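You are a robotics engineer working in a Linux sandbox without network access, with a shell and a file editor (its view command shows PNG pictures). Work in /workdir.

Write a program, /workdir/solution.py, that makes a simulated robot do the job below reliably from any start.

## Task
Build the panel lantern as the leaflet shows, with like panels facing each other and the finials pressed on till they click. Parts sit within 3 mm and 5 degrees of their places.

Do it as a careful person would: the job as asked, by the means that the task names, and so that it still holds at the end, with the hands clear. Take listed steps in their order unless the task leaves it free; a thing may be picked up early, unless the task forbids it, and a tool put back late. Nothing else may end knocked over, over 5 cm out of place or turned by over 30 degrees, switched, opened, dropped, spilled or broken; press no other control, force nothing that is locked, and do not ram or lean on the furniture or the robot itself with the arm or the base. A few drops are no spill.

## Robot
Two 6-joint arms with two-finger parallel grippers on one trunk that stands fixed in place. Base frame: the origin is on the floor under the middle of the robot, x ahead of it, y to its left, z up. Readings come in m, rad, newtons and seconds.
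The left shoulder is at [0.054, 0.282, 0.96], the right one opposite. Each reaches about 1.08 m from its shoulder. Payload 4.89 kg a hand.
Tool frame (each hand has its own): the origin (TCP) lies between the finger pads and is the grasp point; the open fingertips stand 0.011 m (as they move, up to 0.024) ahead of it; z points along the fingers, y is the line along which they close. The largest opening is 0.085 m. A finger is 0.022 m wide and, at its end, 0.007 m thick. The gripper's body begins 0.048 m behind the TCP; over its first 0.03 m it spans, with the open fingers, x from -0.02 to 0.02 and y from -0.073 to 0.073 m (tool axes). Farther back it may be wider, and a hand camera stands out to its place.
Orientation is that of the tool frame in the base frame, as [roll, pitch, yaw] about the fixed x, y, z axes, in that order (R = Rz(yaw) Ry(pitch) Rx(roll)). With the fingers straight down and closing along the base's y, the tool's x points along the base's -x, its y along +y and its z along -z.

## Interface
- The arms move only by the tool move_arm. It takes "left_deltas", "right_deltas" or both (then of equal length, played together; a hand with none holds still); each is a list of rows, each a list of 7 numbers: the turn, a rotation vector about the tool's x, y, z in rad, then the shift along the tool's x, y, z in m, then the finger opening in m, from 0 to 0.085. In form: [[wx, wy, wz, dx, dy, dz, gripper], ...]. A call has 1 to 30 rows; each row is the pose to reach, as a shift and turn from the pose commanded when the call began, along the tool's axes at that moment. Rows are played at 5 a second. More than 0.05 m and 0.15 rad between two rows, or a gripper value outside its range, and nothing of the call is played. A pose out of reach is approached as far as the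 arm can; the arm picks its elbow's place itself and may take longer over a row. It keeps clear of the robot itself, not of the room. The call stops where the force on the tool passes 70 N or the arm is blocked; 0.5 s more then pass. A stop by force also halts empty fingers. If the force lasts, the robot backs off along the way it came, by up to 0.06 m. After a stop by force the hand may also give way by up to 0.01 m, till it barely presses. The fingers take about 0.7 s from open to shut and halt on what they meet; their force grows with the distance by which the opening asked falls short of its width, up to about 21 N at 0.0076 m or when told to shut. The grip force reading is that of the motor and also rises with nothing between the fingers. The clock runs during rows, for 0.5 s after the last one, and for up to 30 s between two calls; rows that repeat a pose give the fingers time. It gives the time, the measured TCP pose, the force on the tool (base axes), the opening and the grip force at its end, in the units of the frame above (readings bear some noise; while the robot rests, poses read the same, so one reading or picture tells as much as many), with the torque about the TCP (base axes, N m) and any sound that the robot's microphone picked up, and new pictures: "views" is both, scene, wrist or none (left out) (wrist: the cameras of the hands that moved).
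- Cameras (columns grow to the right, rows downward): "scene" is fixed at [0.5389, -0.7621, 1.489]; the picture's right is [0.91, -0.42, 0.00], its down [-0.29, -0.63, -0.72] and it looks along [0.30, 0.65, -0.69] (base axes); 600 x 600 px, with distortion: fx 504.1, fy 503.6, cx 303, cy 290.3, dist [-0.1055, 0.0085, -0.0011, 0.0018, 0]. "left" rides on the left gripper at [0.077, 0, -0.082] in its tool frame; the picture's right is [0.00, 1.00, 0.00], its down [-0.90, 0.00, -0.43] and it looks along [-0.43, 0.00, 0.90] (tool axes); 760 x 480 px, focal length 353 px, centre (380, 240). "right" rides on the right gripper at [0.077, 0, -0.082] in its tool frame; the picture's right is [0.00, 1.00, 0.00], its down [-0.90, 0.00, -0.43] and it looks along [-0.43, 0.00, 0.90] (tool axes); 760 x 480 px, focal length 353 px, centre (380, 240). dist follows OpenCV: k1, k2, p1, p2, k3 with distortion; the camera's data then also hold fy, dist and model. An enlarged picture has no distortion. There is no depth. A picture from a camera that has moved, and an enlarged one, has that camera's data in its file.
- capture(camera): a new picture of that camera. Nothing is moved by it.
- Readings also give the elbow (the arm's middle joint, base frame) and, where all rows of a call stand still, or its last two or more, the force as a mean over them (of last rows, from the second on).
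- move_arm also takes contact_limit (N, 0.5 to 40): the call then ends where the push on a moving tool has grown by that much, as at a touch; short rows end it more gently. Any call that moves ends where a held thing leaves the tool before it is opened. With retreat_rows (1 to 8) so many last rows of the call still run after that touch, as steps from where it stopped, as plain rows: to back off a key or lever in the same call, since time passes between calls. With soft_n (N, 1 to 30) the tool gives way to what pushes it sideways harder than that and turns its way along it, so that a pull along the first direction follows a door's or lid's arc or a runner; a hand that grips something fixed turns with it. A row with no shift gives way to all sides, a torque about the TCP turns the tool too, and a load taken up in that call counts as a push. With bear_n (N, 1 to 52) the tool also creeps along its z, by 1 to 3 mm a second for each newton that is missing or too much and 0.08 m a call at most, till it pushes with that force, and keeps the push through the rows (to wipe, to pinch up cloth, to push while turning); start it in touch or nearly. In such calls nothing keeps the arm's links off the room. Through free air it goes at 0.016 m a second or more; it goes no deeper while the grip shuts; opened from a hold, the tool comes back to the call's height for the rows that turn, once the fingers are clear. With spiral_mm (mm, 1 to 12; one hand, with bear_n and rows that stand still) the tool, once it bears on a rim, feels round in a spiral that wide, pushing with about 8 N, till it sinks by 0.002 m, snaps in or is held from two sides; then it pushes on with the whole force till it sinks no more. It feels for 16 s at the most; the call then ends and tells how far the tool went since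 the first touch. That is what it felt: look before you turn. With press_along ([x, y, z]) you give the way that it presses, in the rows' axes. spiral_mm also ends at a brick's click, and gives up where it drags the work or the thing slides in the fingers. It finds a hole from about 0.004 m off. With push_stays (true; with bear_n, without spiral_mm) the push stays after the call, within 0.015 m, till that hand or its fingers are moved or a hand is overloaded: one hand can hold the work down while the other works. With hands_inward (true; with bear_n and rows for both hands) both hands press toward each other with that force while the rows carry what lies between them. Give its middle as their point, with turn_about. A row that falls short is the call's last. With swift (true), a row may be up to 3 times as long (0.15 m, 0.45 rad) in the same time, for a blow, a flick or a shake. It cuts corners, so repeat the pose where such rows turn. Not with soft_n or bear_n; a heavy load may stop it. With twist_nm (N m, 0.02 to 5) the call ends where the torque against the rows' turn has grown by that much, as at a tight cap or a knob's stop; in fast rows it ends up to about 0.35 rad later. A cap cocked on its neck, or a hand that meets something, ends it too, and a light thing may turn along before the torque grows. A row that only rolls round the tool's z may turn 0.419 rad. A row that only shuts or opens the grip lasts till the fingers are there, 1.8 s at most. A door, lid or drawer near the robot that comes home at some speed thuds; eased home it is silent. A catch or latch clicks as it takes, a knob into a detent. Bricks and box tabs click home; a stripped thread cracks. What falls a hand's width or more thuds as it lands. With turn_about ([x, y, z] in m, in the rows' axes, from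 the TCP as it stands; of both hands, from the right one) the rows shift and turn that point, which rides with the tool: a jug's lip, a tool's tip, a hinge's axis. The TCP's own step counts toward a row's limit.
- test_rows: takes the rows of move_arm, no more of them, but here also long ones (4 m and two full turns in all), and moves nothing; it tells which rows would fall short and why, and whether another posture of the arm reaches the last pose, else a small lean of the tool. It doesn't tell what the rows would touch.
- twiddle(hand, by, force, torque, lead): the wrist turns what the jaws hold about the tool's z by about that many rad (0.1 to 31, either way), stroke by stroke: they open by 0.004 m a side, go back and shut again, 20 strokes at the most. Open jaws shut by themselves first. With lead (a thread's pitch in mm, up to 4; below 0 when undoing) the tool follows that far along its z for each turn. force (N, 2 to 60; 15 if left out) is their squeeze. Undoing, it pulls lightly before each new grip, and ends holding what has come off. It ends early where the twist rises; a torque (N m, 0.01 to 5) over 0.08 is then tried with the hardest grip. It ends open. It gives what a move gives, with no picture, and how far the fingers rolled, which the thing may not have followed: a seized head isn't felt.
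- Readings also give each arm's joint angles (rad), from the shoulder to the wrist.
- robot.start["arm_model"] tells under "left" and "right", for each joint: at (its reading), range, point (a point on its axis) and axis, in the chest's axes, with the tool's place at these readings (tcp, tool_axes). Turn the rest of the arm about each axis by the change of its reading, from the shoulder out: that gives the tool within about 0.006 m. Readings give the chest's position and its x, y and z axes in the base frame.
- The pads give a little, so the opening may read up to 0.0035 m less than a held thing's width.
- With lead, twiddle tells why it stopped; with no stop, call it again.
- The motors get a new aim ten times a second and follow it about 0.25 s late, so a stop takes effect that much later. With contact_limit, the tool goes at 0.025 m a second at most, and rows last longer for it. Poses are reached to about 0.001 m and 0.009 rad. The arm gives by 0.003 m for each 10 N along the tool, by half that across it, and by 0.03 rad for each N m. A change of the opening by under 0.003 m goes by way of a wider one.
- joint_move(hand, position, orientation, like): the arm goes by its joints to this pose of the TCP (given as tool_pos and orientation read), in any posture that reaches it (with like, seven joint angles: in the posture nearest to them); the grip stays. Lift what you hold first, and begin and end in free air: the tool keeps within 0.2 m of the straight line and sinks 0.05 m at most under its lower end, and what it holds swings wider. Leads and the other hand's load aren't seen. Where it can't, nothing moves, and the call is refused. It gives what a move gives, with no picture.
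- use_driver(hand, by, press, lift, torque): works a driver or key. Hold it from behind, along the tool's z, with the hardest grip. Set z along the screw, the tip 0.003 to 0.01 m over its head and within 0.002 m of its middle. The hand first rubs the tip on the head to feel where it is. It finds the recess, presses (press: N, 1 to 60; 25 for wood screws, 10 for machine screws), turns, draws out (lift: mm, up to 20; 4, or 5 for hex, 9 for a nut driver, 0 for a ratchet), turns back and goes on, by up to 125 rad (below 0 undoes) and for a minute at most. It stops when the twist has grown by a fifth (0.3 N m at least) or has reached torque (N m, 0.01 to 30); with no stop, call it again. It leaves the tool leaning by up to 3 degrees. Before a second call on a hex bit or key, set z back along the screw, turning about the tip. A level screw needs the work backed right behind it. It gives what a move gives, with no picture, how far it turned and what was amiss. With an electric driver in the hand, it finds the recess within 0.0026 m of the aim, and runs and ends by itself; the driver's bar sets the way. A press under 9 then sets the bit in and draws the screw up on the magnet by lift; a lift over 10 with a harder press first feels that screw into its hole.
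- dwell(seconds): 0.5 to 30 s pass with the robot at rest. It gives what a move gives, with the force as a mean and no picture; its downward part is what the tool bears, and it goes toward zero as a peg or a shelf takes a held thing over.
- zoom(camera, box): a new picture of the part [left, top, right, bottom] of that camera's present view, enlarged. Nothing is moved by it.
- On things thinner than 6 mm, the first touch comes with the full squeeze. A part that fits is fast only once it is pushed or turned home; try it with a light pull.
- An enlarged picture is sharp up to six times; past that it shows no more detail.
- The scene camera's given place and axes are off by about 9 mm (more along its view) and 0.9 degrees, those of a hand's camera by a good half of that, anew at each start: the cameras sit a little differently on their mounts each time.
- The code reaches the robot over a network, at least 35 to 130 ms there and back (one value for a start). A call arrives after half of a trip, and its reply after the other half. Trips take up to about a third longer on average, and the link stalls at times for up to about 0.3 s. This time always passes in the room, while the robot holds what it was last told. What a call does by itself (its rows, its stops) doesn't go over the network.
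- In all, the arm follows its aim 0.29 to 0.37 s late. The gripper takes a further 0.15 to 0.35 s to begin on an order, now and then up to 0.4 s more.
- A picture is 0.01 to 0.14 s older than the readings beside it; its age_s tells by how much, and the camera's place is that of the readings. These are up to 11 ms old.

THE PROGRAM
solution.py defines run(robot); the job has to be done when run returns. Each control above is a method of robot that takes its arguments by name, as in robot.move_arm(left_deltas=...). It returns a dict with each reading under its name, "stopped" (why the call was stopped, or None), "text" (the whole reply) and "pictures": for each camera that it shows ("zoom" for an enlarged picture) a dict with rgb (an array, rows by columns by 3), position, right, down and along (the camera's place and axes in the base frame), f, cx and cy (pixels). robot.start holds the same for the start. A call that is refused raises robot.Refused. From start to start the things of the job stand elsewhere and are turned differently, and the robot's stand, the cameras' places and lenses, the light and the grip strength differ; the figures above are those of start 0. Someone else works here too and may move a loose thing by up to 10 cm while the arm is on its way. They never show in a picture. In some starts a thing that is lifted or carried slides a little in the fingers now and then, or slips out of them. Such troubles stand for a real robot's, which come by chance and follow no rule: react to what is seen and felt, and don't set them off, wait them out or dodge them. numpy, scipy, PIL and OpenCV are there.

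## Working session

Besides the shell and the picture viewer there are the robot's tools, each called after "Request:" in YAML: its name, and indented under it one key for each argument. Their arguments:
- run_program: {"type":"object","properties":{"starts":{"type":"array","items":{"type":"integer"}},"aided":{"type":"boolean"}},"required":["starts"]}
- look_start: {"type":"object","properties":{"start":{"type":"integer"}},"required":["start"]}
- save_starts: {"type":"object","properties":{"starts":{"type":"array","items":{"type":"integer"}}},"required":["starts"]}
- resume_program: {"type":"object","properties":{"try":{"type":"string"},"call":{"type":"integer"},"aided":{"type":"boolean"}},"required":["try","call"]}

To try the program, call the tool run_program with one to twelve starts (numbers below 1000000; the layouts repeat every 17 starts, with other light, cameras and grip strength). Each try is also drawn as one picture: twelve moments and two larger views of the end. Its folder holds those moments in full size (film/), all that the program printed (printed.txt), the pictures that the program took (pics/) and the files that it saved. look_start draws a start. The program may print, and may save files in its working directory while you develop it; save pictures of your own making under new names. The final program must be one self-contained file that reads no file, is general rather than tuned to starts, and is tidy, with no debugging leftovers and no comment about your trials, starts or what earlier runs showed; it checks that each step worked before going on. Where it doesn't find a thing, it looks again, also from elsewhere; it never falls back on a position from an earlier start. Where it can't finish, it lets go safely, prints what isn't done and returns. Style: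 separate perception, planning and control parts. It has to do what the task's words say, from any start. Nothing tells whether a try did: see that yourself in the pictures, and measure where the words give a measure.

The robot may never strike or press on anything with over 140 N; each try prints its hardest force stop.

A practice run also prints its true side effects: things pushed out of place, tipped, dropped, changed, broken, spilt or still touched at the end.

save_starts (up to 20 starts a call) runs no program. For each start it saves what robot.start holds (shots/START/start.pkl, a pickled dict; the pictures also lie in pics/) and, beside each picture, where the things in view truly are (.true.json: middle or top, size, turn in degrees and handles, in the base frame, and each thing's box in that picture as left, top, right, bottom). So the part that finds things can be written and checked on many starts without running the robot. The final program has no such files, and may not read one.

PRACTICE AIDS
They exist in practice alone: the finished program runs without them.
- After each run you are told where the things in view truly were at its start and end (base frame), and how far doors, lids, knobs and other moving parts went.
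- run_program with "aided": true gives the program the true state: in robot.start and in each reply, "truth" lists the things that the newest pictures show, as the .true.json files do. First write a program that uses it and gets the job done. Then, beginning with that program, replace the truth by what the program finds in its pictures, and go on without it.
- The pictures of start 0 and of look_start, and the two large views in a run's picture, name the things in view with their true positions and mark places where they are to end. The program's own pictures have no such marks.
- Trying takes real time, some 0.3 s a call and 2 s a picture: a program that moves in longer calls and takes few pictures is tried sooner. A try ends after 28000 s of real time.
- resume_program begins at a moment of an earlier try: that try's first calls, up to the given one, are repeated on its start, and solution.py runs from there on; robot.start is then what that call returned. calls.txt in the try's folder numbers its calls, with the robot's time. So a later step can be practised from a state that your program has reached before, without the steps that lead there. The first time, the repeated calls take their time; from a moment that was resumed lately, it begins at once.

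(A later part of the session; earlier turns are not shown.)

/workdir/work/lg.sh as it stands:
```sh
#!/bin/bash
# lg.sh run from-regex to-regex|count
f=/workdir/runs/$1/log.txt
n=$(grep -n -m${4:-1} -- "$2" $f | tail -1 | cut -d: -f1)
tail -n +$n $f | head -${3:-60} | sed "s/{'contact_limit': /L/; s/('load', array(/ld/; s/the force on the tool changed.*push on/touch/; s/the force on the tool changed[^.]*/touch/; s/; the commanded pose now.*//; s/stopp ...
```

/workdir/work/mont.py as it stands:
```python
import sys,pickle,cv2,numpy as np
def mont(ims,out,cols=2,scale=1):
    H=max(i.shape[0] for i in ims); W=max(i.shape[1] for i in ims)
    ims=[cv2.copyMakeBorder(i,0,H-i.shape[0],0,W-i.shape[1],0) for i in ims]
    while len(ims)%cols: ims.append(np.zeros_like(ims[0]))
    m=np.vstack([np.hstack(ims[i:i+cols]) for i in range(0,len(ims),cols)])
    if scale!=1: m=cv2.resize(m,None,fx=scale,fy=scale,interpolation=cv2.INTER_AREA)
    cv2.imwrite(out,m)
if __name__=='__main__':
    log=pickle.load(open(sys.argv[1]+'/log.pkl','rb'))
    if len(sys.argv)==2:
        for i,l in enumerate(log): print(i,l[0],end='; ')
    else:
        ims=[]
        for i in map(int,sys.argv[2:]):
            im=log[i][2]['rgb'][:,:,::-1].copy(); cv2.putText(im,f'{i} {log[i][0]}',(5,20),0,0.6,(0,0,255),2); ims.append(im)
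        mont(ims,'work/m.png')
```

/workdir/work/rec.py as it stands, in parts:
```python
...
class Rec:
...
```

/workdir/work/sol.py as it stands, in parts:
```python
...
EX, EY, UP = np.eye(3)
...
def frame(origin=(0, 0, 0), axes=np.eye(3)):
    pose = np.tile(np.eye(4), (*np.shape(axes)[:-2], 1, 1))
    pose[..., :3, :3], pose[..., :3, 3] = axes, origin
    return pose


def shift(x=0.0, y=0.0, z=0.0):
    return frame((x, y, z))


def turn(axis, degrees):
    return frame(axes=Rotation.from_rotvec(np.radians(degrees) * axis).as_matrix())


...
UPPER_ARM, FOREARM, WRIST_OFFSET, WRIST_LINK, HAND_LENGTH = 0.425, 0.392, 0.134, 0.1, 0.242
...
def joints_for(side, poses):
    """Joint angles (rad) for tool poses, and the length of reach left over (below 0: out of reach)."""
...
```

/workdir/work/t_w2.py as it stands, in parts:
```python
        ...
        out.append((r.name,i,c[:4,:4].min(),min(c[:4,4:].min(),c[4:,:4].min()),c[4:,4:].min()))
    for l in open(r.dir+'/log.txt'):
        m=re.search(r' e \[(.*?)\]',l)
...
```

```bash
cd /workdir/work; W=200 ./lg.sh 021_start28 "install blue" 150 1
```

```text
 388.7 > install blue panel 0
 388.7 > carry_out blue panel@[-19. 190. 34.] t0 left t65 c9.7 (0.06, 3.5)
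 388.7 > pick blue panel@[-19. 190. 34.] t0 left t65 c9.7 (0.06, 3.5)
 392.3 #170 l 1 rows [-78.9 56.6 162.6] e [-0.2 -0.2 -0.7] 0.19 F [0.3 -1. 0.8] w20.4 sl133 
 398.5 #171 l 25 rows [-20.5 250.4 137.6] e [-1.3 -0.4 -0.2] 0.41 F [0. 0.9 0.2] w20.4 sl73 
 398.5 view 44 l f610 eye [-23. 351.5 97.1]
 398.5 fit 195 blue panel [44] 0.50/54 mid [-17.3 190.1 33.5] d0 [1.1 0.2 -0. ] dR [0.1 0.8 -0. ] tilt0.8 TRUE-fit [-1.6 -0.6 0.6] t1
 398.5 fit 196 blue panel [44] 0.59/54 mid [-17.3 190.2 33.4] d0 [0.4 0.4 -0.2] dR [0.3 1.5 0.3] tilt1.6 TRUE-fit [-1.7 -0.7 0.8] t1
 402.4 #173 l 14 rows [-15.7 218.9 87.4] e [0.3 0.4 0.3] 0.15 F [0.4 0.6 -0.1] w20.4 sl75 L4} 
 403.8 #174 l 1 rows [-16. 217.7 87.7] e [-0.1 -1. 0.5] 0.24 F [-1.4 -0.7 0.4] w2.6 sl74 
 407.1 #175 l 12 rows [-15.3 218.2 135.3] e [0.6 -0.5 0.1] 0.23 F [-0.1 -1. -0.1] w2.6 sl70 L10} ld[-18.1, 190.9, 21.5])) 
 407.1 > insert blue panel@[-17. 191. 81.] t2 left t65 c9.7 (0.06, 3.5)
 410.1 #176 l 10 rows [18.6 29.2 262.4] e [-0. 1.3 1.5] 0.34 F [0.8 0.3 0. ] w2.6 sl30 ld[36.3, 2.4, 149.8])) 
 414.6 #177 r 17 rows [-4.5 -107.9 201.4] e [-0.1 -0.8 0.8] 0.23 F [0.6 -0.3 -0.1] w84.8 sl121 
 414.6 > measure left
 414.6 view 45 l f353 eye [21.9 130.5 223.2]
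 414.6 view 46 r f644 eye [-105.8 -135. 236.6]
 414.6 fit 197 base [45, 46] 0.00/0 mid [0.1 0.2 3.6] d0 [0. 0. 0.] dR [0. -0. 0.] tilt0.2 
 414.6 fit 198 base [45, 46] 0.00/0 mid [0.1 0.2 3.6] d0 [0. 0. 0.] dR [0. -0. 0.] tilt0.2 
 414.6 fit 199 post [45, 46] 0.78/149 mid [58.8 -57.4 61. ] d0 [0.1 0. -0.2] dR [-0.1 0.2 -0.6] tilt0.4 TRUE-fit [-0.8 -1.1 1.1] t0
 414.6 fit 200 post [45, 46] 0.78/149 mid [58.9 -57.4 61. ] d0 [0.2 0.1 -0.2] dR [-0.1 0.2 -0.7] tilt0.4 TRUE-fit [-0.8 -1.1 1.2] t0
 414.6 fit 201 post [45, 46] 0.71/130 mid [58.3 58.9 60.8] d0 [-0. 0.1 -0.2] dR [-0.1 0.1 -0.3] tilt0.3 TRUE-fit [-0.2 -1.4 1.4] t0
 414.6 fit 202 post [45, 46] 0.72/130 mid [59. 59.7 60.1] d0 [0.2 0.4 -1. ] dR [-0.6 0.5 -0.3] tilt0.8 TRUE-fit [-0.9 -2.2 2.1] t0
 414.6 fit 203 blue panel [45, 46] 0.67/209 mid [28.1 2.3 210.1] d0 [1. 0.2 1.5] dR [-0.2 -0. 0.1] tilt8.9 TRUE-fit [-1. -1.8 0.1] t9
 414.6 fit 204 blue panel [45, 46] 0.68/209 mid [28.1 2.3 210.1] d0 [0.7 0.2 3.5] dR [-0.3 0.1 0.1] tilt8.8 TRUE-fit [-1. -1.8 0.1] t9
 414.6 fit 205 blue panel [45, 46] 0.52/210 mid [30. 2.5 198.7] d0 [1.8 0.8 0. ] dR [0.2 -0.4 0.2] tilt9.3 TRUE-fit [-3. -2. 11.5] t9
 414.6 fit 206 blue panel [45, 46] 0.51/204 mid [30.8 2.5 194. ] d0 [1.5 1. 3.3] dR [0.3 -0.6 0.2] tilt9.5 TRUE-fit [-3.7 -2. 16.2] t9
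 414.6 fit 207 blue panel [45, 46] 0.46/202 mid [32.6 2.8 183.6] d0 [1.9 1.1 0.7] dR [0.2 -0.4 0.2] tilt9.3 TRUE-fit [-5.5 -2.3 26.6] t9
 417.0 #180 l 1 rows [18.3 28. 260.8] e [0.3 0.4 1.2] 0.25 F [-0.6 0.1 0.5] w2.6 sl30 ld[37. , 1.3, 149.7])) 
 418.3 #181 l 2 rows [39.8 27.8 259.3] e [-0.2 0.3 -0.2] 0.16 F [0.5 0.1 -0.2] w2.6 sl10 ld[58.5, 1.2, 148.2])) 
 418.3 > feel_in left blue panel@[49. 1. 207.] t9 left t65 c9.7 (0.06, 3.5)
 422.1 #182 l 15 rows [40.7 27.5 227.6] e [0.7 -0.1 0.1] 0.25 F [0.1 0.4 -0.3] w2.6 sl14 L2} ld[59.4, 0.8, 116.5])) 
 424.0 #183 l 18 rows [41.8 28.3 222.3] e [-3.6 0.6 20.6] 4.36 F [-0.2 -0.5 -0.7] w2.6 sl13 L3} ld[58.3, 1. , 111. ])) row 6: touch
 424.0 ruled out [0.5 0.1 -3. ]
 425.4 #184 l 3 rows [40.2 26.7 233.7] e [0.2 -0.9 0.2] 0.19 F [-0.6 0.3 -0.4] w2.6 sl14 ld[58.7, -0.1, 122.6])) 
 426.9 #185 l 7 rows [39.2 26.9 232.4] e [-0.2 -0.6 4.9] 0.19 F [0.1 -0.1 0.1] w2.6 sl15 L2} ld[57.7, 0.1, 121.3])) row 5: touch
 426.9 ruled out [-1.2 -0.6 1.8]
 428.0 #186 l 1 rows [39.1 26.8 235.6] e [-0.3 -0.7 0.3] 0.19 F [0.2 0.3 -0.6] w2.6 sl15 ld[57.6, 0. , 124.5])) 
 430.2 #187 l 7 rows [39.5 27.8 227.2] e [-0.1 -0.2 -0.3] 0.19 F [-0.6 0.7 0.3] w2.6 sl16 L2} ld[58. , 1. , 116.1])) 
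 432.2 #188 l 18 rows [41.1 28.5 220.1] e [-3.9 0.3 18.4] 3.62 F [-0.4 0. -0.4] w2.6 sl13 L3} ld[56.1, 1.1, 108.6])) row 7: touch
 432.2 ruled out [-0.9 0.3 -3.4]
 433.7 #189 l 3 rows [39.4 28.2 235.1] e [-0.2 0.2 1.6] 0.75 F [0. -0.7 -0.4] w2.6 sl14 ld[56.8, 1.5, 123.8])) 
 435.3 #190 l 7 rows [40.2 28.5 233.1] e [0.1 -0. 5.6] 0.75 F [-1.6 0.6 1.4] w2.6 sl14 L2} ld[57.6, 1.8, 121.8])) row 5: touch
 435.3 ruled out [-1.3 1.1 2.3]
 436.3 #191 l 1 rows [40.6 28.2 235.7] e [0.5 -0.3 -0.1] 0.76 F [-1.4 0.6 -0.4] w2.6 sl13 ld[58. , 1.4, 124.4])) 
 437.8 #192 l 7 rows [40.2 27. 233.2] e [-0.1 0.1 5.7] 0.70 F [-1. -0.7 1.9] w2.6 sl13 L2} ld[57.7, 0.4, 121.9])) row 5: touch
 437.8 ruled out [-1.2 -0.4 2.4]
 438.9 #193 l 1 rows [39.6 27.3 236. ] e [-0.7 0.4 0.1] 0.74 F [0.3 -0.6 -0.2] w2.6 sl13 ld[57.1, 0.7, 124.7])) 
 440.3 #194 l 7 rows [40.1 26.9 233.1] e [-0.3 0.2 5.6] 0.69 F [-0.6 -0.8 1.2] w2.6 sl13 L2} ld[57.6, 0.3, 121.8])) row 4: touch
 440.3 ruled out [-1.3 -0.5 2.3]
 441.4 #195 l 1 rows [40.4 26.8 235.7] e [-0. 0.1 -0.1] 0.74 F [-0.1 1.2 -0.2] w2.6 sl13 ld[57.9, 0.2, 124.4])) 
 442.9 #196 l 7 rows [40.4 28.2 233.2] e [-0. -0.3 5.7] 0.71 F [-0.2 -0.2 0.4] w2.6 sl13 L2} ld[57.9, 1.4, 121.9])) row 5: touch
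 442.9 ruled out [-1. 0.6 2.5]
 443.9 #197 l 1 rows [40.3 28.2 235.8] e [-0.1 -0.3 -0.2] 0.75 F [-0.3 -0.2 -0.5] w2.6 sl13 ld[57.7, 1.6, 124.5])) 
 443.9 < feel_in False
 446.4 #198 l 8 rows [18.3 26.4 260. ] e [0.3 -1.2 0.4] 0.58 F [0.7 0.7 -0.5] w2.6 sl30 ld[36. , -0.4, 148.8])) 
 451.3 #199 r 19 rows [-72.7 -7.4 200.4] e [-1. 0.4 -0.2] 0.14 F [0.6 -0.2 1. ] w84.8 sl172 
 451.3 > measure left
 451.3 view 47 l f353 eye [21.1 128.3 220. ]
 451.3 view 48 r f599 eye [-146.8 67.7 234.8]
 451.3 fit 208 base [47, 48] 0.00/0 mid [0.1 0.2 3.6] d0 [0. 0. 0.] dR [0. -0. 0.] tilt0.2 
 451.3 fit 209 base [47, 48] 0.00/0 mid [0.1 0.2 3.6] d0 [0. 0. 0.] dR [0. -0. 0.] tilt0.2 
 451.3 fit 210 post [47, 48] 0.18/186 mid [58.2 -56.8 60.8] d0 [-0.2 -0. -0.2] dR [-0.4 -0.3 2. ] tilt0.5 TRUE-fit [-53.2 -1.7 -4.6] t45
 451.3 fit 211 post [47, 48] 0.24/180 mid [54.8 -55.2 59.4] d0 [0. 0.8 -1.5] dR [-1.2 -2.8 7.9] tilt2.7 TRUE-fit [-49.7 -3.4 -3.2] t45
 451.3 fit 212 post [47, 48] 0.85/109 mid [58.6 58.1 60.9] d0 [0. -0.3 0.1] dR [0.3 0.2 0.2] tilt0.5 TRUE-fit [-0.5 -0.6 1.3] t0
 451.3 fit 213 post [47, 48] 0.85/109 mid [58.6 58.1 60.9] d0 [0. -0.5 0.1] dR [0.2 0.2 0.1] tilt0.5 TRUE-fit [-0.5 -0.6 1.3] t0
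 451.3 fit 214 blue panel [47, 48] 0.70/197 mid [27.7 -1.4 206.4] d0 [0.4 -0.8 -1.3] dR [-0. -0. 0.] tilt8.4 TRUE-fit [-1.6 -0.2 0.8] t9
 451.3 fit 215 blue panel [47, 48] 0.69/197 mid [27.7 -1.4 206.3] d0 [0.1 -0.8 0.7] dR [-0. -0. 0.] tilt8.4 TRUE-fit [-1.6 -0.1 0.8] t9
 451.3 fit 216 blue panel [47, 48] 0.69/197 mid [27.7 -1.4 206.3] d0 [-1.1 -0.8 8.6] dR [-0. -0. 0.] tilt8.4 TRUE-fit [-1.7 -0.2 0.9] t9
 451.3 fit 217 blue panel [47, 48] 0.53/203 mid [29.6 -1.3 193.5] d0 [0.2 -0.8 3.7] dR [-0.1 -0.5 0. ] tilt8.9 TRUE-fit [-3.6 -0.2 13.7] t9
 451.3 fit 218 blue panel [47, 48] 0.48/202 mid [31.4 -1.4 183.1] d0 [0.5 -0.9 1.2] dR [-0.1 -0.3 0.1] tilt8.7 TRUE-fit [-5.3 -0.2 24.1] t9
 453.8 #202 l 1 rows [18.4 26.4 260.9] e [0.3 -1.5 0.1] 0.61 F [1.2 -0.1 -0.3] w2.6 sl30 ld[36.5, -1.1, 148.4])) 
 455.1 #203 l 2 rows [40.3 28.2 259.5] e [0.2 0.3 -1.3] 0.62 F [-0.1 -0.5 0.7] w2.6 sl9 ld[58.5, 0.6, 147. ])) 
 455.1 > feel_in left blue panel@[50. 0. 206.] t8 left t65 c9.7 (0.06, 3.5)
 458.5 #204 l 15 rows [39.9 29.3 233. ] e [-0.2 1.4 4.2] 0.54 F [0.1 0.2 -0.1] w2.6 sl14 L2} ld[58.2, 1.8, 120.5])) row 14: touch
 458.5 ruled out [-1. 1.6 1. ]
 459.6 #205 l 1 rows [39.4 27.3 235.6] e [-0.7 -0.6 -0.2] 0.62 F [-1.1 -0.1 -0.8] w2.6 sl14 ld[57.6, -0.1, 123.1])) 
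 461.9 #206 l 7 rows [40.5 28.2 228.5] e [0.5 0.4 -0.3] 0.62 F [-0.3 0.2 -1.1] w2.6 sl15 L2} ld[58.7, 0.8, 116. ])) 
 466.3 #207 l 18 rows [45.2 28.1 201.9] e [-0.4 0.3 -1.1] 0.47 F [2.2 0.5 -0.9] w2.6 sl3 L3} ld[52.3, 0.7, 88.2])) 
 466.3 < feel_in True
 466.3 > send_home left blue panel@[49. 0. 148.] t3 left t65 c9.7 (0.06, 3.5)
 466.3 > measure left
 466.3 view 49 l f353 eye [44.5 129.7 161.7]
 466.3 view 50 r f706 eye [-146.8 67.6 234.9]
 466.3 fit 219 base [49, 50] 0.78/16 mid [0.3 0.2 3.7] d0 [0.1 -0. 0.1] dR [-0. -0. 0.1] tilt0.2 
 466.3 fit 220 base [49, 50] 0.77/16 mid [0.3 0.2 3.8] d0 [0.2 -0.1 0.2] dR [-0. -0. 0.2] tilt0.2 
 466.3 fit 221 post [49, 50] 0.30/175 mid [60.4 -55.8 60.8] d0 [0.4 0.5 -0.3] dR [-0.8 0.8 0.5] tilt1.5 TRUE-fit [-55.4 -2.7 -4.6] t45
 466.3 fit 222 post [49, 50] 0.34/173 mid [60.7 -55.6 61.6] d0 [1. 1.4 0.6] dR [-0.3 0.6 -2. ] tilt1.1 TRUE-fit [-55.7 -2.9 -5.4] t45
 466.3 fit 223 post [49, 50] 0.66/205 mid [56.4 58. 61.4] d0 [-0.3 -0.2 0.5] dR [-0.1 -1.3 0.1] tilt0.9 TRUE-fit [-2.3 -0.5 0.8] t3
 466.3 fit 224 post [49, 50] 0.80/196 mid [54.2 58.1 60.9] d0 [-0.3 -0.2 0.1] dR [-0.1 -2.8 -0.2] tilt2.4 TRUE-fit [-0.2 -0.6 1.3] t3
 466.3 fit 225 blue panel [49, 50] 0.64/172 mid [49.5 0.2 147.6] d0 [0.4 -0.3 0. ] dR [-0. -0.2 -0.2] tilt3.2 TRUE-fit [-1.4 -0.7 0.6] t3
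 466.3 fit 226 blue panel [49, 50] 0.65/171 mid [49.5 0.2 147.6] d0 [0.3 -0.3 2. ] dR [-0. -0.2 -0.2] tilt3.2 TRUE-fit [-1.4 -0.7 0.6] t3
 466.3 fit 227 blue panel [49, 50] 0.65/171 mid [49.5 0.2 147.5] d0 [-0. -0.4 9.9] dR [-0.1 -0.3 -0.2] tilt3.2 TRUE-fit [-1.5 -0.7 0.7] t3
 466.3 fit 228 blue panel [49, 50] 0.48/140 mid [50.7 0.2 131.3] d0 [1.5 -0.6 1.8] dR [-0.3 -1. -0.3] tilt3.9 TRUE-fit [-2.6 -0.7 16.9] t3
 466.3 fit 229 blue panel [49, 50] 0.43/136 mid [51.3 0.1 121.1] d0 [1. -0.6 -0.5] dR [-0.2 -0.3 -0. ] tilt3.3 TRUE-fit [-3.2 -0.6 27.1] t3
 469.9 #210 l 8 rows [46.6 28. 173.1] e [-0. 0. -0.] 0.21 F [2.1 -0.7 -0.2] w2.6 sl5 L5} ld[54.3, 0.3, 59.4])) 
 469.9 < send_home True
 471.4 #211 l 1 rows [46.6 27.8 173.1] e [-0. -0.2 -0. ] 0.67 F [-0.2 -0.8 0.2] w19.8 sl4 
 473.8 #212 l 8 rows [42.8 59.8 223.7] e [-1.1 -0.2 -0.1] 0.67 F [1. -0.6 -0.5] w19.8 sl7 
 473.8 view 51 l f611 eye [41.9 161.4 184. ]
 473.8 view 52 r f769 eye [-146.9 67.6 235. ]
 473.8 fit 230 base [51, 52] 0.72/14 mid [0.3 0.3 3.8] d0 [0. 0.1 0.1] dR [-0. -0. 0.1] tilt0.2 
 473.8 fit 231 base [51, 52] 0.72/14 mid [0.4 0.2 3.8] d0 [0.1 -0. 0.1] dR [-0. 0. 0.2] tilt0.2 
 473.8 > sits blue panel@[58. -0. 59.] t0
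 473.8 fit 232 blue panel [51, 52] 0.06/70 mid [58.2 -0.1 59.2] d0 [0.8 0.2 0.2] dR [0.2 -0.8 -0. ] tilt0.7 TRUE-fit [64.8 2.6 -73. ] t109
 473.8 fit 233 blue panel [51, 52] 0.07/73 mid [58.3 1. 59.6] d0 [1.2 0.8 0.6] dR [-0.3 -1.1 0.5] tilt1.0 TRUE-fit [64.8 1.5 -73.4] t109
 473.8 fit 234 blue panel [51, 52] 0.12/95 mid [58.5 1.3 68.3] d0 [1.1 -1.7 2.4] dR [-3. -0.8 1.2] tilt2.9 TRUE-fit [64.5 1.2 -82.2] t109
 473.8 > inspect blue panel@[58. -0. 59.] t0
 479.7 #215 l 21 rows [35.3 125.3 148.5] e [-0.4 0.2 -0.1] 0.57 F [0. -0.1 -0.2] w19.8 sl54 
 481.5 #216 l 1 rows [35.3 125.3 148.4] e [-0.2 0.1 -0.2] 0.51 F [-0.2 -0.5 -1.1] w85.3 sl54 
 481.5 view 53 l f691 eye [-16.1 142.2 241.7]
 485.0 #218 l 11 rows [-25.5 35.6 282.3] e [0.9 0.9 1. ] 0.44 F [-0.3 0.6 0.2] w85.3 sl34 
 485.0 view 54 l f925 eye [-89.9 -12.4 354.4]
 485.0 fit 235 blue panel [53, 54] 0.05/117 mid [57.4 -0. 58.4] d0 [0.8 0.3 -0.5] dR [0.2 -1.6 -0.6] tilt1.5 TRUE-fit [65.7 2.5 -72.3] t109
 485.0 fit 236 blue panel [53, 54] 0.24/129 mid [62.7 0. 62.5] d0 [10.3 -0.5 3.8] dR [-0.7 -5.6 4.8] tilt5.5 TRUE-fit [60.4 2.5 -76.3] t109
 485.0 fit 237 blue panel [53, 54] 0.27/139 mid [66.2 -0.7 67.4] d0 [8.5 -1. 0.5] dR [-0.3 -0.5 5.3] tilt0.4 TRUE-fit [56.8 3.2 -81.2] t109
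 485.0 fit 238 blue panel [53, 54] 0.22/136 mid [62.1 0.3 75.9] d0 [6.1 0.4 1. ] dR [-0.1 -2.2 5.5] tilt2.0 TRUE-fit [60.9 2.2 -89.7] t109
 485.0 fit 239 blue panel [53, 54] 0.21/138 mid [58.2 0. 84.1] d0 [3.9 -0.5 1.3] dR [-0.7 -3.8 4.8] tilt3.8 TRUE-fit [64.9 2.5 -97.9] t109
 485.0 fit 240 blue panel [53, 54] 0.20/144 mid [55.1 1.5 90. ] d0 [2. -0.1 -0.7] dR [-1.8 -5. 4.5] tilt5.1 TRUE-fit [68. 1. -103.9] t109
 485.0 < inspect False
 485.0 < sits False
 485.0 < carry_out False
 485.0 ! install Mishap('the blue panel does not sit in its place')
 485.0 > install blue panel 0
 485.0 > carry_out blue panel@[46. 190. 34.] t0 left t65 c11.1 (0.06, 3.5)
 485.0 > pick blue panel@[46. 190. 34.] t0 left t65 c11.1 (0.06, 3.5)
 488.3 #220 l 1 rows [-25.5 35.6 282.1] e [0.5 0.5 0.4] 0.38 F [-0.1 -0.2 -0.4] w20.6 sl34 
 494.6 #221 l 26 rows [44.2 251.8 126.4] e [-1.6 1.1 -1.4] 0.49 F [0.1 0.7 0.2] w20.6 sl8 
 494.6 view 55 l f556 eye [41.4 352.7 84.9]
 494.6 fit 241 blue panel [55] 0.52/56 mid [46.6 189.9 33.6] d0 [0.8 0. -0. ] dR [-0. 0.1 0.1] tilt0.1 TRUE-fit [-1.5 -0.5 0.6] t0
 494.6 fit 242 blue panel [55] 0.64/56 mid [47.6 189.8 33.3] d0 [1.8 -0.8 -0.3] dR [-0.7 0.1 1.2] tilt0.7 TRUE-fit [-2.5 -0.3 0.9] t0
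 498.4 #223 l 14 rows [46.4 217.9 76.8] e [-0.6 -1.1 0.3] 0.61 F [-0.2 0.7 0.2] w20.6 sl20 L4} 
 500.1 #224 l 1 rows [45.9 217.8 76.8] e [-0.9 -0.7 0.2] 0.54 F [0.2 -0.1 -0.2] w2.5 sl19 
 503.3 #225 l 12 rows [46.1 217.8 124.7] e [-0.7 -0.7 0.1] 0.56 F [-0.6 -0.4 1. ] w2.5 sl17 L10} ld[45.7, 189.3, 21.6])) 
 503.3 > insert blue panel@[46. 190. 81.] t1 left t65 c11.1 (0.06, 3.5)
 507.7 #226 l 16 rows [17. 25.3 251.4] e [1.6 -0.9 0.5] 0.66 F [0.2 1.2 -0.4] w2.5 sl46 ld[34.1, -0.3, 149. ])) 
 512.9 #227 r 19 rows [-7.1 -106.4 200.7] e [-0.2 1.9 0.2] 0.16 F [-0.2 -0.2 0.1] w84.8 sl121 
 512.9 > measure left
 512.9 view 56 l f353 eye [12.3 126.8 211.2]
 512.9 view 57 r f639 eye [-108.2 -133.1 235.4]
 512.9 fit 243 base [56, 57] 0.00/0 mid [0.3 0.3 3.8] d0 [0. 0. 0.] dR [-0. -0. 0.] tilt0.2 
 512.9 fit 244 base [56, 57] 0.00/0 mid [0.3 0.3 3.8] d0 [0. 0. 0.] dR [-0. -0. 0.] tilt0.2 
 512.9 fit 245 post [56, 57] 0.31/144 mid [57.4 -58.5 61. ] d0 [-0.1 -0.2 -0.1] dR [0.7 -1. 0.8] tilt0.9 TRUE-fit [-52.3 -0. -4.8] t45
 512.9 fit 246 post [56, 57] 0.43/134 mid [52.8 -59.6 59.7] d0 [-0.7 0.5 -1.1] dR [2.2 -3.6 -13.2] tilt3.9 TRUE-fit [-47.7 1.1 -3.5] t45
 512.9 fit 247 post [56, 57] 0.44/127 mid [57.5 57.4 61.1] d0 [0.4 0. 0.1] dR [0.4 2. 2. ] tilt0.7 TRUE-fit [0.6 0.1 1.1] t0
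 512.9 fit 248 post [56, 57] 0.50/126 mid [60. 60.3 61.7] d0 [0.9 0.5 0.7] dR [-1.2 3.5 1.9] tilt1.6 TRUE-fit [-2. -2.8 0.5] t0
 512.9 fit 249 blue panel [56, 57] 0.48/188 mid [26.2 2.8 207.7] d0 [1.3 6. 0. ] dR [1.7 -0.6 0.3] tilt9.3 TRUE-fit [2.9 -0.3 -25.5] t8
 512.9 fit 250 blue panel [56, 57] 0.48/209 mid [26.4 3.1 208. ] d0 [0.8 5.7 2.2] dR [1.2 -0.2 0.3] tilt8.8 TRUE-fit [2.7 -0.6 -25.8] t8
 512.9 fit 251 blue panel [56, 57] 0.51/218 mid [27.7 3.3 197.5] d0 [0.6 5.5 -0.4] dR [0.9 0.1 0.1] tilt8.4 TRUE-fit [1.4 -0.8 -15.3] t8
 512.9 fit 252 blue panel [56, 57] 0.70/204 mid [30.1 3.9 181.6] d0 [1.7 5.8 -8.5] dR [0.7 0.4 0.2] tilt8.1 TRUE-fit [-1.1 -1.4 0.6] t8
```

View /workdir/runs/021_start28/film.png

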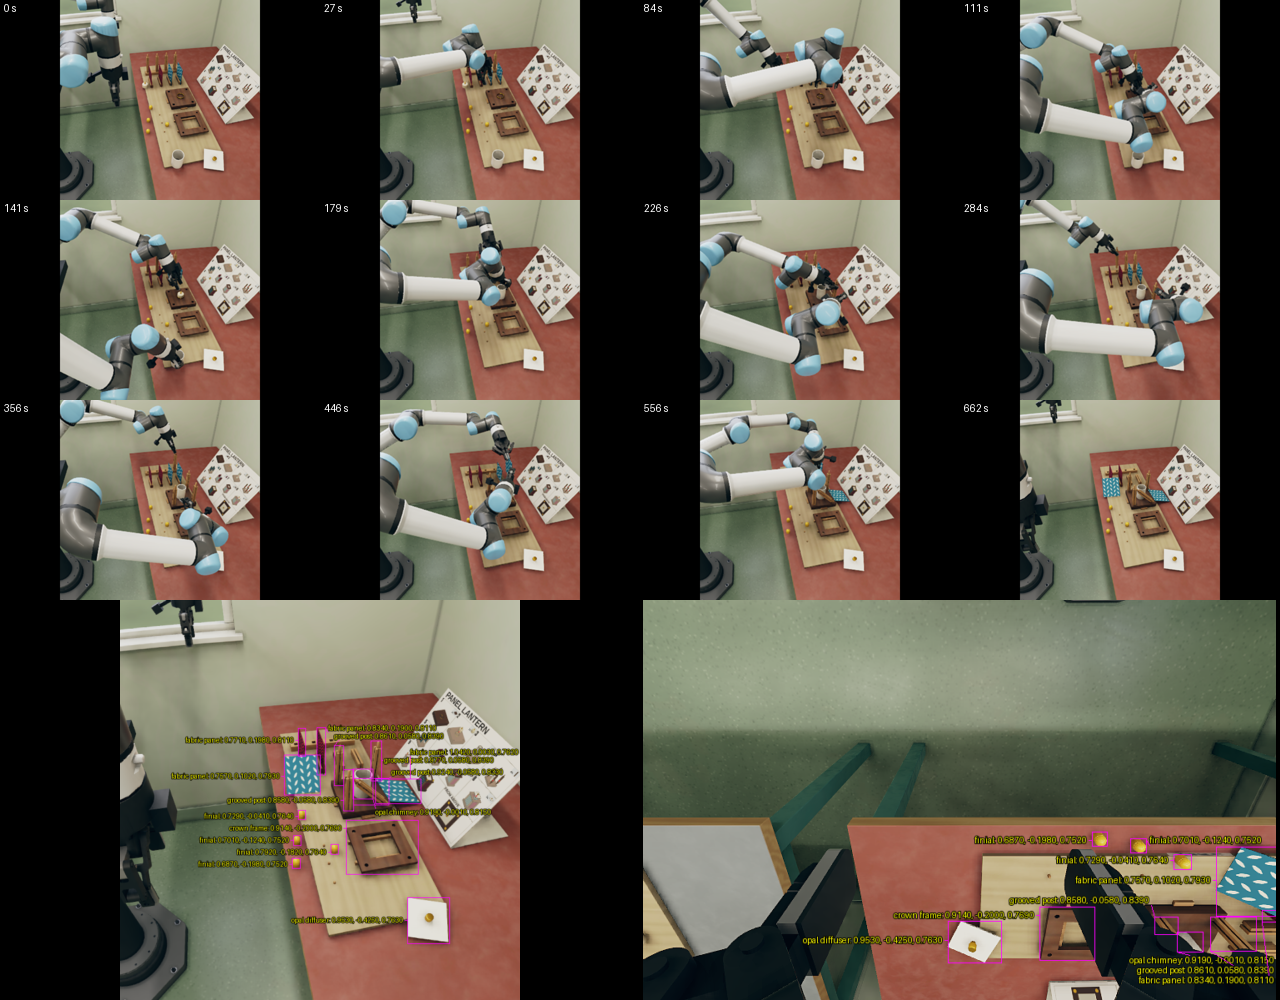

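```bash
cd /workdir/work; cat t_plan.py; cat t_r0.py; python3 layouts.py 2>/dev/null | head -40; cat layouts.py | head -30
```

```text
import sys,time,numpy as np
sys.path.insert(0,'/workdir/work')
import sol as S
from layouts import layout
np.set_printoptions(suppress=True,precision=3,linewidth=200)
LEAF={0:(177,-142,6),1:(207,-100,3),2:(198,73,1),4:(176,-105,-18),6:(198,-30,-19),7:(203,-83,3),8:(191,-85,2),9:(157,-28,-12),10:(191,-78,13),12:(209,9,0),15:(170,21,14),16:(184,8,9)}
def mkscene(s):
    B,th=layout(s); sc=S.Scene(S.frame(B)); site=sc.site; l=LEAF.get(s%17,(190,0,0))
    sc.parts+=[S.Part(S.CROWN,site@S.CROWN_REST),S.Part(S.LEAFLET,site@S.shift(l[0]/1000,l[1]/1000,S.TABLE_LEVEL)@S.turn(S.UP,l[2]))]+[S.Part(S.POST,site@X) for X in S.POST_RESTS]+[S.Part(sh,site@X) for sh,X in zip((S.RED_PANEL,)*2+(S.BLUE_PANEL,)*2,S.PANEL_RESTS)]
    for t in th:
        sh={'candle':S.CANDLE,'chimney':S.CHIMNEY,'diffuser':S.DIFFUSER,'finial':S.FINIAL}[t['name'].split()[-1]]
        R=S.turn(S.UP,t['yaw'])@S.turn(S.EY,t['tilt']) if t['tilt']>60 else S.turn(S.EY,-t['tilt'])@S.turn(S.UP,t['yaw'])
        sc.parts.append(S.Part(sh,S.frame(t['centre'])@R@S.shift(z=-sh.height/2)))
    return sc
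if __name__=='__main__':
  for s in map(int,sys.argv[1:]):
    sc=mkscene(s); t0=time.time(); print(s,end=': ')
    for shape,k in S.BUILD_ORDER:
        seat=S.Seat(sc,shape,k); how=S.HANDLING[shape]; T=[]
        for part in sorted(sc.loose(shape),key=lambda p:p.pose[0,3] if shape is not S.FINIAL else np.linalg.norm(p.middle-seat.home[:3,3])):
            ob=sc.obstacles(part); op=S.plan_picks(part,ob); T=S.plan_transfers(op,seat,ob)
            if T: break
        if T:
            t=T[0]; r=S.has_route(t,ob)
            print('%s%d %s%d%s %.1f%s%s|'%(shape.name[:2],k,t.side[0],round(S.angle_between(t.grip[:3,2],-S.UP)),'^' if t.grip[2,0]>0.01 else '',t.cost,' %s'%(t.style,) if t.style[0] else '',('/%d'%(1000*(0.119-t.grip[2,3])) if shape in S.PANELS else '')+('' if r else ' NOROUTE')),end='')
        else: print(shape.name[:3],k,'NOPLAN(%s)|'%','.join({p.side for p in op}),end='')
        part.pose=seat.home; sc.built[shape,k]=part
    print('%.0fs'%(time.time()-t0),flush=True)
from rec import *
from sol import *
def scene(r):
    sc=Scene(r.site); sc.parts=[sc.base]+[Part(SH[n],p) for n,p in r.D['parts'] if n!='base']; return sc
if __name__=='__main__':
    r=Rec('019_start0'); sc=scene(r); print([(p.shape.name,((p.middle-sc.site[:3,3])*1000).round()) for p in sc.parts if p.shape is LEAFLET])
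    part=min(sc.loose(POST),key=lambda p:abs(p.middle[0]-sc.site[0,3]+0.085)); seat=Seat(sc,POST,0); ob=sc.obstacles(part)
    T=plan_transfers(plan_picks(part,ob),seat,ob); t=T[0]; print([(x.side,round(x.cost,2),round(angle_between(x.grip[:3,2],-UP))) for x in T[:6]])
    rigid=join(hand_boxes(0.018),finger_boxes(0.018),carried(POST.boxes,np.linalg.inv(t.grip)))
    a=moved(t.pick,0.03*UP); b=t.track[0]@t.grip
    print(joints_for('left',np.array([a,b])), clearance(arm_boxes('left',np.array([a,b]),rigid),ob))
    print(plan_route('left',a,b,rigid,ob))
    for up,far in ((0.04, 0), (0.08, 0.015), (0.13, 0.01), (0.13, 0.05), (0.2, 0.08), (0.06, 0.08), (0.16, 0.2)):
        back = unit((SHOULDER_POINT - b[:3, 3]) * [1, 1, 0]); v=moved(b,up*UP+far*back); P,Lk=swing('left',b,v,np.linspace(0,1,9))
        print(up,far,joints_for('left',v)[1].round(3),1000*clearance(np.concatenate([Lk,carried(rigid,P)],1),ob))
    r=Rec('019_start8'); sc=scene(r); sc.parts=[p for p in sc.parts if p.shape in (BASE,LEAFLET) or (p.shape is FINIAL and p.middle[2]<0.8)]; part=sc.parts[-1]; print(part.middle)
    ob=sc.obstacles(part); P=plan_picks(part,ob); print([(x.side,round(x.cost,2),round(angle_between(x.grip[:3,2],-UP))) for x in P])
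0 B [0.919 0.   ] can(-214,177,27,t25) fin(-191,-346,24) fin(-153,-36,24) fin(-78,-338,24) fin(-9,-319,24) chi(-212,-474,25,t90) dif(-24,-451,20,t7)
1 B [0.869 0.   ] can(-214,-78,27,t25) fin(-108,50,24) fin(-131,-255,24) fin(-143,67,24) fin(150,-271,10,t89) chi(-187,-307,49) dif(-124,-403,25)
2 B [0.869 0.   ] can(-136,83,33) fin(-223,233,12) fin(-228,10,12) fin(-241,-377,12) fin(-99,-362,24) chi(-231,-428,25,t90) dif(53,-368,25)
3 B [0.869 0.05 ] can(-221,64,21) fin(-184,-4,24) fin(-185,-56,24) fin(-181,-338,24) fin(-136,-312,24) chi(-223,-230,37) dif(22,-370,25)
4 B [ 0.869 -0.1  ] can(-232,-329,21) fin(-160,-48,24) fin(-137,-317,24) fin(-151,77,24) fin(-189,-107,24) chi(-120,-436,37) dif(27,-352,25)
5 B [0.869 0.1  ] can(-191,-279,33) fin(-54,136,24) fin(-218,-397,12) fin(-220,-157,12) fin(-65,-425,12) chi(-44,-364,49) dif(63,-380,25)
6 B [0.869 0.   ] can(-211,-192,28,t30) fin(-213,-339,12) fin(-161,108,24) fin(-139,38,24) fin(-193,-437,12) chi(-143,-88,49) dif(-18,-400,25)
7 B [0.869 0.   ] can(-227,234,21) fin(138,-107,12) fin(-231,-82,12) fin(-151,27,24) fin(-223,-31,12) chi(-145,-141,49) dif(25,-446,21,t8)
8 B [0.869 0.1  ] can(-168,87,33) fin(107,-57,12) fin(-127,-85,24) fin(8,-303,24) fin(-15,-406,24) chi(-190,-103,49) dif(-142,-382,25)
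9 B [ 0.869 -0.1  ] can(-229,296,21) fin(-216,-67,10,t89) fin(-104,-442,12) fin(-141,56,24) fin(-137,-22,24) chi(-134,-105,49) dif(68,-414,25,t12)
10 B [0.869 0.   ] can(-190,-248,33) fin(-245,39,12) fin(-125,-282,24) fin(-166,-107,24) fin(87,-313,24) chi(-226,-184,43,t15) dif(-5,-444,21,t8)
11 B [0.919 0.   ] can(-191,165,33) fin(-232,-198,12) fin(-127,-182,24) fin(-218,-124,12) fin(-190,-41,24) chi(-136,-402,49) dif(34,-425,23,t11)
12 B [0.869 0.   ] can(-231,30,21) fin(-136,-142,24) fin(-56,130,24) fin(-228,-70,12) fin(-214,-292,10,t87) chi(-223,-436,26,t90) dif(9,-406,25)
13 B [ 0.869 -0.05 ] can(-223,-2,21) fin(-60,112,24) fin(-169,-402,24) fin(-142,-448,12) fin(-106,-82,24) chi(-181,-334,49) dif(-2,-442,21,t8)
14 B [0.869 0.05 ] can(-127,-236,33) fin(-152,-405,24) fin(-113,-100,24) fin(-206,-91,12) fin(119,-224,12) chi(-194,-349,49) dif(-38,-362,25)
15 B [0.869 0.05 ] can(-146,93,33) fin(-20,114,24) fin(53,-351,24) fin(-117,-337,24) fin(-176,-76,24) chi(-159,-485,26,t90) dif(-37,-423,23,t12)
16 B [0.869 0.1  ] can(-216,-221,27,t23) fin(-228,-157,12) fin(-127,16,24) fin(-189,42,24) fin(-211,-303,12) chi(-50,-442,42,t15) dif(-166,-395,25)
import json,glob,numpy as np
def layout(s):
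    th={}
    for f in glob.glob(f'/workdir/shots/{s%17}/**/*.true.json',recursive=True):
        for t in json.load(open(f))['things']: th[(t['name'],tuple(t['centre']))]=t
    c=[t for t in th.values() if 'crown' in t['name']][0]['centre']
    return np.array([c[0]+0.005,c[1]+0.2,0.778]),[t for t in th.values() if t['name'].split()[-1] in('candle','chimney','diffuser','finial')]
if __name__=='__main__':
  for s in range(17):
    B,th=layout(s)
    print(s,'B',np.round(B[:2],3),' '.join('%s(%d,%d,%d%s)'%(t['name'].split()[-1][:3],*np.round((np.array(t['centre'][:2])-B[:2])*1000),round(t['centre'][2]*1000-740),',t%d'%t['tilt'] if t['tilt'] else '') for t in sorted(th,key=lambda t:t['name'])))
```

```bash
cd /workdir/work; cat > t_far2.py <<'E'
from rec import *
from sol import *
r=Rec('021_start28'); print(r.site[:3,3]*1000, [(n,(p[:3,3]-r.site[:3,3])*1000,np.degrees(np.arctan2(p[1,0],p[0,0]))) for n,p in r.D['parts'] if n=='leaflet'])
for n in ('021_start17','020_start0'): print(Rec(n).site[:3,3]*1000)
B=frame((0.9185,0,0.777))
def tool(tilt,y,zt,lean=0,yaw=0,bottom=0.12,dx=0):
    # fingertip middle at (y, zt below the top edge)
    P=B@shift(0.058+dx,0,bottom)@turn(UP,yaw)@turn(EY,-lean)
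    z=np.array([0,-np.sin(np.radians(tilt)),-np.cos(np.radians(tilt))]); yy=EX; x=np.cross(yy,z)
    T=frame(np.array([0,y,0.119-zt])-0.024*z,np.c_[x,yy,z])
    return P@T
for tilt in (55,65,70,76,80,85,90,100,105):
  for y,zt in ((0.006,0.014),(0.02,0.014),(0.03,0.014),(0.038,0.014),(0.038,0.03),(0.038,0.05)):
    out=[]
    for lean,yaw in ((0,0),(2,0),(4,0),(0,2),(0,-2)):
        q,s=joints_for('left',tool(tilt,y,zt,lean,yaw))
        p=tool(tilt,y,zt,lean,yaw); 
        e=q[2]; st=np.sqrt(UPPER_ARM**2+FOREARM**2+2*UPPER_ARM*FOREARM*np.cos(e))
        out.append('%5.1f(q5 %3.0f)'%(s*1000,np.degrees(q[4])))
    print(tilt,y,zt,*out)
E
python3 t_far2.py
```

```text
[918.9   0.5 776.8] [('leaflet', array([188.5, -22.8, -33.1]), np.float64(1.462958874382031))]
[918.9  -0.3 776.5]
[918.7   0.1 776.4]
55 0.006 0.014 -31.5(q5  35) -22.4(q5  35) -13.4(q5  35) -23.5(q5  35) -39.8(q5  35)
55 0.02 0.014 -29.0(q5  35) -19.8(q5  35) -10.7(q5  35) -20.4(q5  35) -37.9(q5  35)
55 0.03 0.014 -27.4(q5  35) -18.1(q5  35)  -8.9(q5  35) -18.3(q5  35) -36.7(q5  35)
55 0.038 0.014 -26.2(q5  35) -16.8(q5  35)  -7.6(q5  35) -16.8(q5  35) -35.9(q5  35)
55 0.038 0.03 -22.7(q5  35) -14.0(q5  35)  -5.3(q5  35) -13.4(q5  35) -32.3(q5  35)
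55 0.038 0.05 -18.8(q5  35) -10.8(q5  35)  -2.9(q5  35)  -9.5(q5  35) -28.4(q5  35)
65 0.006 0.014 -19.1(q5  25) -11.5(q5  25)  -3.9(q5  25) -10.4(q5  25) -28.5(q5  25)
65 0.02 0.014 -17.0(q5  25)  -9.2(q5  25)  -1.4(q5  25)  -7.5(q5  25) -27.1(q5  25)
65 0.03 0.014 -15.7(q5  25)  -7.7(q5  25)   0.1(q5  25)  -5.6(q5  25) -26.4(q5  25)
65 0.038 0.014 -14.7(q5  25)  -6.7(q5  25)   1.2(q5  25)  -4.2(q5  25) -25.8(q5  25)
65 0.038 0.03 -11.9(q5  25)  -4.5(q5  25)   2.8(q5  25)  -1.5(q5  25) -22.9(q5  25)
65 0.038 0.05  -8.9(q5  25)  -2.2(q5  25)   4.3(q5  25)   1.4(q5  25) -19.7(q5  25)
70 0.006 0.014 -14.1(q5  20)  -7.2(q5  20)  -0.4(q5  20)  -5.2(q5  20) -24.0(q5  20)
70 0.02 0.014 -12.1(q5  20)  -5.0(q5  20)   2.0(q5  20)  -2.3(q5  20) -22.9(q5  20)
70 0.03 0.014 -10.9(q5  20)  -3.7(q5  20)   3.4(q5  20)  -0.4(q5  20) -22.4(q5  20)
70 0.038 0.014 -10.1(q5  20)  -2.8(q5  20)   4.4(q5  20)   0.9(q5  20) -22.1(q5  20)
70 0.038 0.03  -7.6(q5  20)  -1.0(q5  20)   5.6(q5  20)   3.2(q5  20) -19.5(q5  20)
70 0.038 0.05  -5.0(q5  20)   0.9(q5  20)   6.7(q5  20)   5.6(q5  20) -16.7(q5  20)
76 0.006 0.014  -9.1(q5  14)  -3.2(q5  14)   2.5(q5  14)  -0.8(q5  14) -19.6(q5  14)
76 0.02 0.014  -7.2(q5  14)  -1.1(q5  14)   4.9(q5  14)   2.6(q5  14) -19.2(q5  14)
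76 0.03 0.014  -6.2(q5  14)   0.1(q5  14)   6.3(q5  14)   4.6(q5  14) -19.2(q5  14)
76 0.038 0.014  -5.7(q5  14)   0.8(q5  14)   7.1(q5  14)   6.0(q5  14) -19.4(q5  14)
76 0.038 0.03  -3.7(q5  14)   2.2(q5  14)   7.9(q5  14)   7.7(q5  14) -17.1(q5  14)
76 0.038 0.05  -1.6(q5  14)   3.5(q5  14)   8.4(q5  14)   9.5(q5  14) -14.8(q5  14)
80 0.006 0.014  -7.3(q5  10)  -7.1(q5  10)  -6.9(q5  10)  -5.1(q5  10) -17.7(q5  10)
80 0.02 0.014  -7.6(q5  10)  -7.6(q5  10)  -7.5(q5  10)  -6.3(q5  10) -18.1(q5  10)
80 0.03 0.014  -7.6(q5  10)  -7.7(q5  10)  -7.7(q5  10)  -7.0(q5  10) -18.9(q5  10)
80 0.038 0.014  -7.4(q5  10)  -7.6(q5  10)  -7.8(q5  10)  -7.3(q5  10) -19.8(q5  10)
80 0.038 0.03  -7.4(q5  10)  -7.6(q5  10)  -7.8(q5  10)  -7.3(q5  10) -17.8(q5  10)
80 0.038 0.05  -7.4(q5  10)  -7.6(q5  10)  -7.8(q5  10)  -7.3(q5  10) -15.6(q5  10)
85 0.006 0.014 -33.4(q5   5) -33.2(q5   5) -33.0(q5   5) -29.6(q5   6) -33.2(q5   5)
85 0.02 0.014 -33.8(q5   5) -33.8(q5   5) -33.8(q5   5) -31.7(q5   5) -31.9(q5   5)
85 0.03 0.014 -33.7(q5   5) -33.8(q5   5) -33.9(q5   5) -32.8(q5   5) -30.6(q5   6)
85 0.038 0.014 -33.2(q5   5) -33.4(q5   5) -33.6(q5   5) -33.4(q5   5) -30.4(q5   6)
85 0.038 0.03 -33.2(q5   5) -33.4(q5   5) -33.6(q5   5) -33.4(q5   5) -29.4(q5   6)
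85 0.038 0.05 -33.2(q5   5) -33.4(q5   5) -33.6(q5   5) -33.4(q5   5) -29.4(q5   6)
90 0.006 0.014 -103.5(q5   1) -99.8(q5   1) -96.2(q5   1) -94.1(q5   3) -121.9(q5   1)
90 0.02 0.014 -100.5(q5   0) -96.8(q5   0) -93.1(q5   0) -91.4(q5   2) -120.3(q5   2)
90 0.03 0.014 -109.0(q5   1) -105.4(q5   1) -101.8(q5   1) -89.6(q5   1) -119.3(q5   3)
90 0.038 0.014 -108.0(q5   1) -104.4(q5   1) -100.7(q5   1) -88.3(q5   1) -118.5(q5   3)
90 0.038 0.03 -105.7(q5   1) -102.6(q5   1) -99.5(q5   1) -89.5(q5   1) -116.2(q5   3)
90 0.038 0.05 -103.2(q5   1) -100.8(q5   1) -98.4(q5   1) -91.3(q5   1) -113.8(q5   3)
100 0.006 0.014 -201.8(q5  10) -200.0(q5  10) -198.2(q5  10) -189.1(q5  10) -211.3(q5  10)
100 0.02 0.014 -200.1(q5  10) -198.0(q5  10) -195.9(q5  10) -188.2(q5  10) -208.6(q5  10)
100 0.03 0.014 -198.6(q5  10) -196.3(q5  10) -194.0(q5  10) -187.4(q5  10) -206.4(q5  10)
100 0.038 0.014 -197.2(q5  10) -194.8(q5  10) -192.3(q5  10) -186.6(q5  10) -204.6(q5  10)
100 0.038 0.03 -197.3(q5  10) -195.4(q5  10) -193.4(q5  10) -187.0(q5  10) -204.3(q5  10)
100 0.038 0.05 -197.7(q5  10) -196.4(q5  10) -195.1(q5  10) -187.8(q5  10) -204.4(q5  10)
105 0.006 0.014 -203.4(q5  15) -202.3(q5  15) -201.0(q5  15) -192.8(q5  15) -212.5(q5  15)
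105 0.02 0.014 -201.3(q5  15) -200.0(q5  15) -198.6(q5  15) -190.8(q5  15) -210.3(q5  15)
105 0.03 0.014 -199.7(q5  15) -198.3(q5  15) -196.8(q5  15) -189.3(q5  15) -208.6(q5  15)
105 0.038 0.014 -198.4(q5  15) -196.9(q5  15) -195.3(q5  15) -188.2(q5  15) -207.3(q5  15)
105 0.038 0.03 -198.9(q5  15) -197.9(q5  15) -196.8(q5  15) -188.9(q5  15) -207.6(q5  15)
105 0.038 0.05 -199.9(q5  15) -199.5(q5  15) -199.0(q5  15) -190.1(q5  15) -208.3(q5  15)
```

```bash
cd /workdir/runs; grep -H "left the tool\|slipped" 01[5-9]_*/log.txt 02*/log.txt | grep -v "! \(carry\|install\|set_\|clear\)" | sed "s/{'contact_limit': /L/; s/; the commanded pose now.*//; s/  */ /g; s/\[ /[/g; s/\/log.txt//" | cut -c1-230; ls -d 0*/ | sed 's/_start.*//' | uniq -c | tr '\n' ' '
```

```text
019_start1: 724.4 #324 r 18 rows [-28. -300.5 95.3] e [-21.3 -298.6 -92.6] 8.42 F [-0.2 -1.3 -0.5] w0.1 sl237 ('load', array([-22. , -297.8, 57.4])) stopped in row 8 (right hand): the held thing left the tool; the commanded pose i
020_start12: 620.6 #262 l 12 rows [-84.4 193.4 130.9] e [0. -1.2 -0.4] 0.38 F [0.3 0.2 0.3] w0.2 sl162 L10} stopped in row 13 (left hand): the held thing left the tool; the commanded pose is now the measured one
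020_start12: 620.6 ! pick Mishap('the red panel slipped out of the fingers')
020_start12: 769.9 #326 r 17 rows [24.7 -220.5 151.4] e [28.7 -213.6 -41.3] 27.16 F [0.5 -0.9 -1.4] w0.0 sl158 stopped in row 8 (right hand): the held thing left the tool; the commanded pose is now the measured one
020_start12: 769.9 ! insert Mishap('the diffuser slipped out of the fingers')
020_start12:1231.5 #519 r 16 rows [-127.9 0.8 236.2] e [-66.8 -52.4 42.1] 1.06 F [0.4 0. -0.1] w0.0 sl166 stopped in row 12 (right hand): the held thing left the tool; the commanded pose is now the measured one heard: thud stops s
020_start12:1231.5 ! insert Mishap('the finial slipped out of the fingers')
020_start13: 482.8 #208 l 10 rows [20.6 155.7 229.1] e [56.8 146.5 -39.3] 0.70 F [1.5 2.4 -2.1] w0.0 sl34 stopped in row 7 (left hand): the held thing left the tool; the commanded pose is now the measured one
020_start13: 482.8 ! insert Mishap('the blue panel slipped out of the fingers')
021_start21: 135.2 #51 r 17 rows [-66.4 -229.2 119.6] e [-60.6 -227.5 -4.4] 13.48 F [-0.4 0.7 0.3] w0.0 sl266 stopped in row 8 (right hand): the held thing left the tool; the commanded pose is now the measured one
021_start21: 135.2 ! insert Mishap('the chimney slipped out of the fingers')
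021_start25: 678.1 #296 r 20 rows [-69. -67.2 238. ] e [-62.6 -63.9 45.1] 0.50 F [-0.1 0.2 0.3] w0.1 sl132 stopped in row 16 (right hand): the held thing left the tool; the commanded pose is now the measured one heard: thud
021_start25: 678.1 ! insert Mishap('the diffuser slipped out of the fingers')
021_start25:1035.1 #442 r 20 rows [-73.5 40.2 268.5] e [-7.4 -15.8 75.6] 0.28 F [-0.4 -0.7 -1. ] w0.0 sl60 stopped in row 18 (right hand): the held thing left the tool; the commanded pose is now the measured one heard: thud
021_start25:1035.1 ! insert Mishap('the finial slipped out of the fingers')
021_start31: 580.8 #246 r 17 rows [-68.9 -203.6 175.7] e [-10.4 -192.2 -10.5] 0.34 F [0.5 0. -1.2] w0.2 sl143 stopped in row 8 (right hand): the held thing left the tool; the commanded pose is now the measured one
021_start31: 580.8 ! insert Mishap('the crown slipped out of the fingers')
      1 002       1 003       1 004       1 005       2 006       1 007       1 008       1 009       1 010       1 011       1 012      12 013       1 014       1 015       1 016       2 017       2 018      12 019       4 020      10 021 
```

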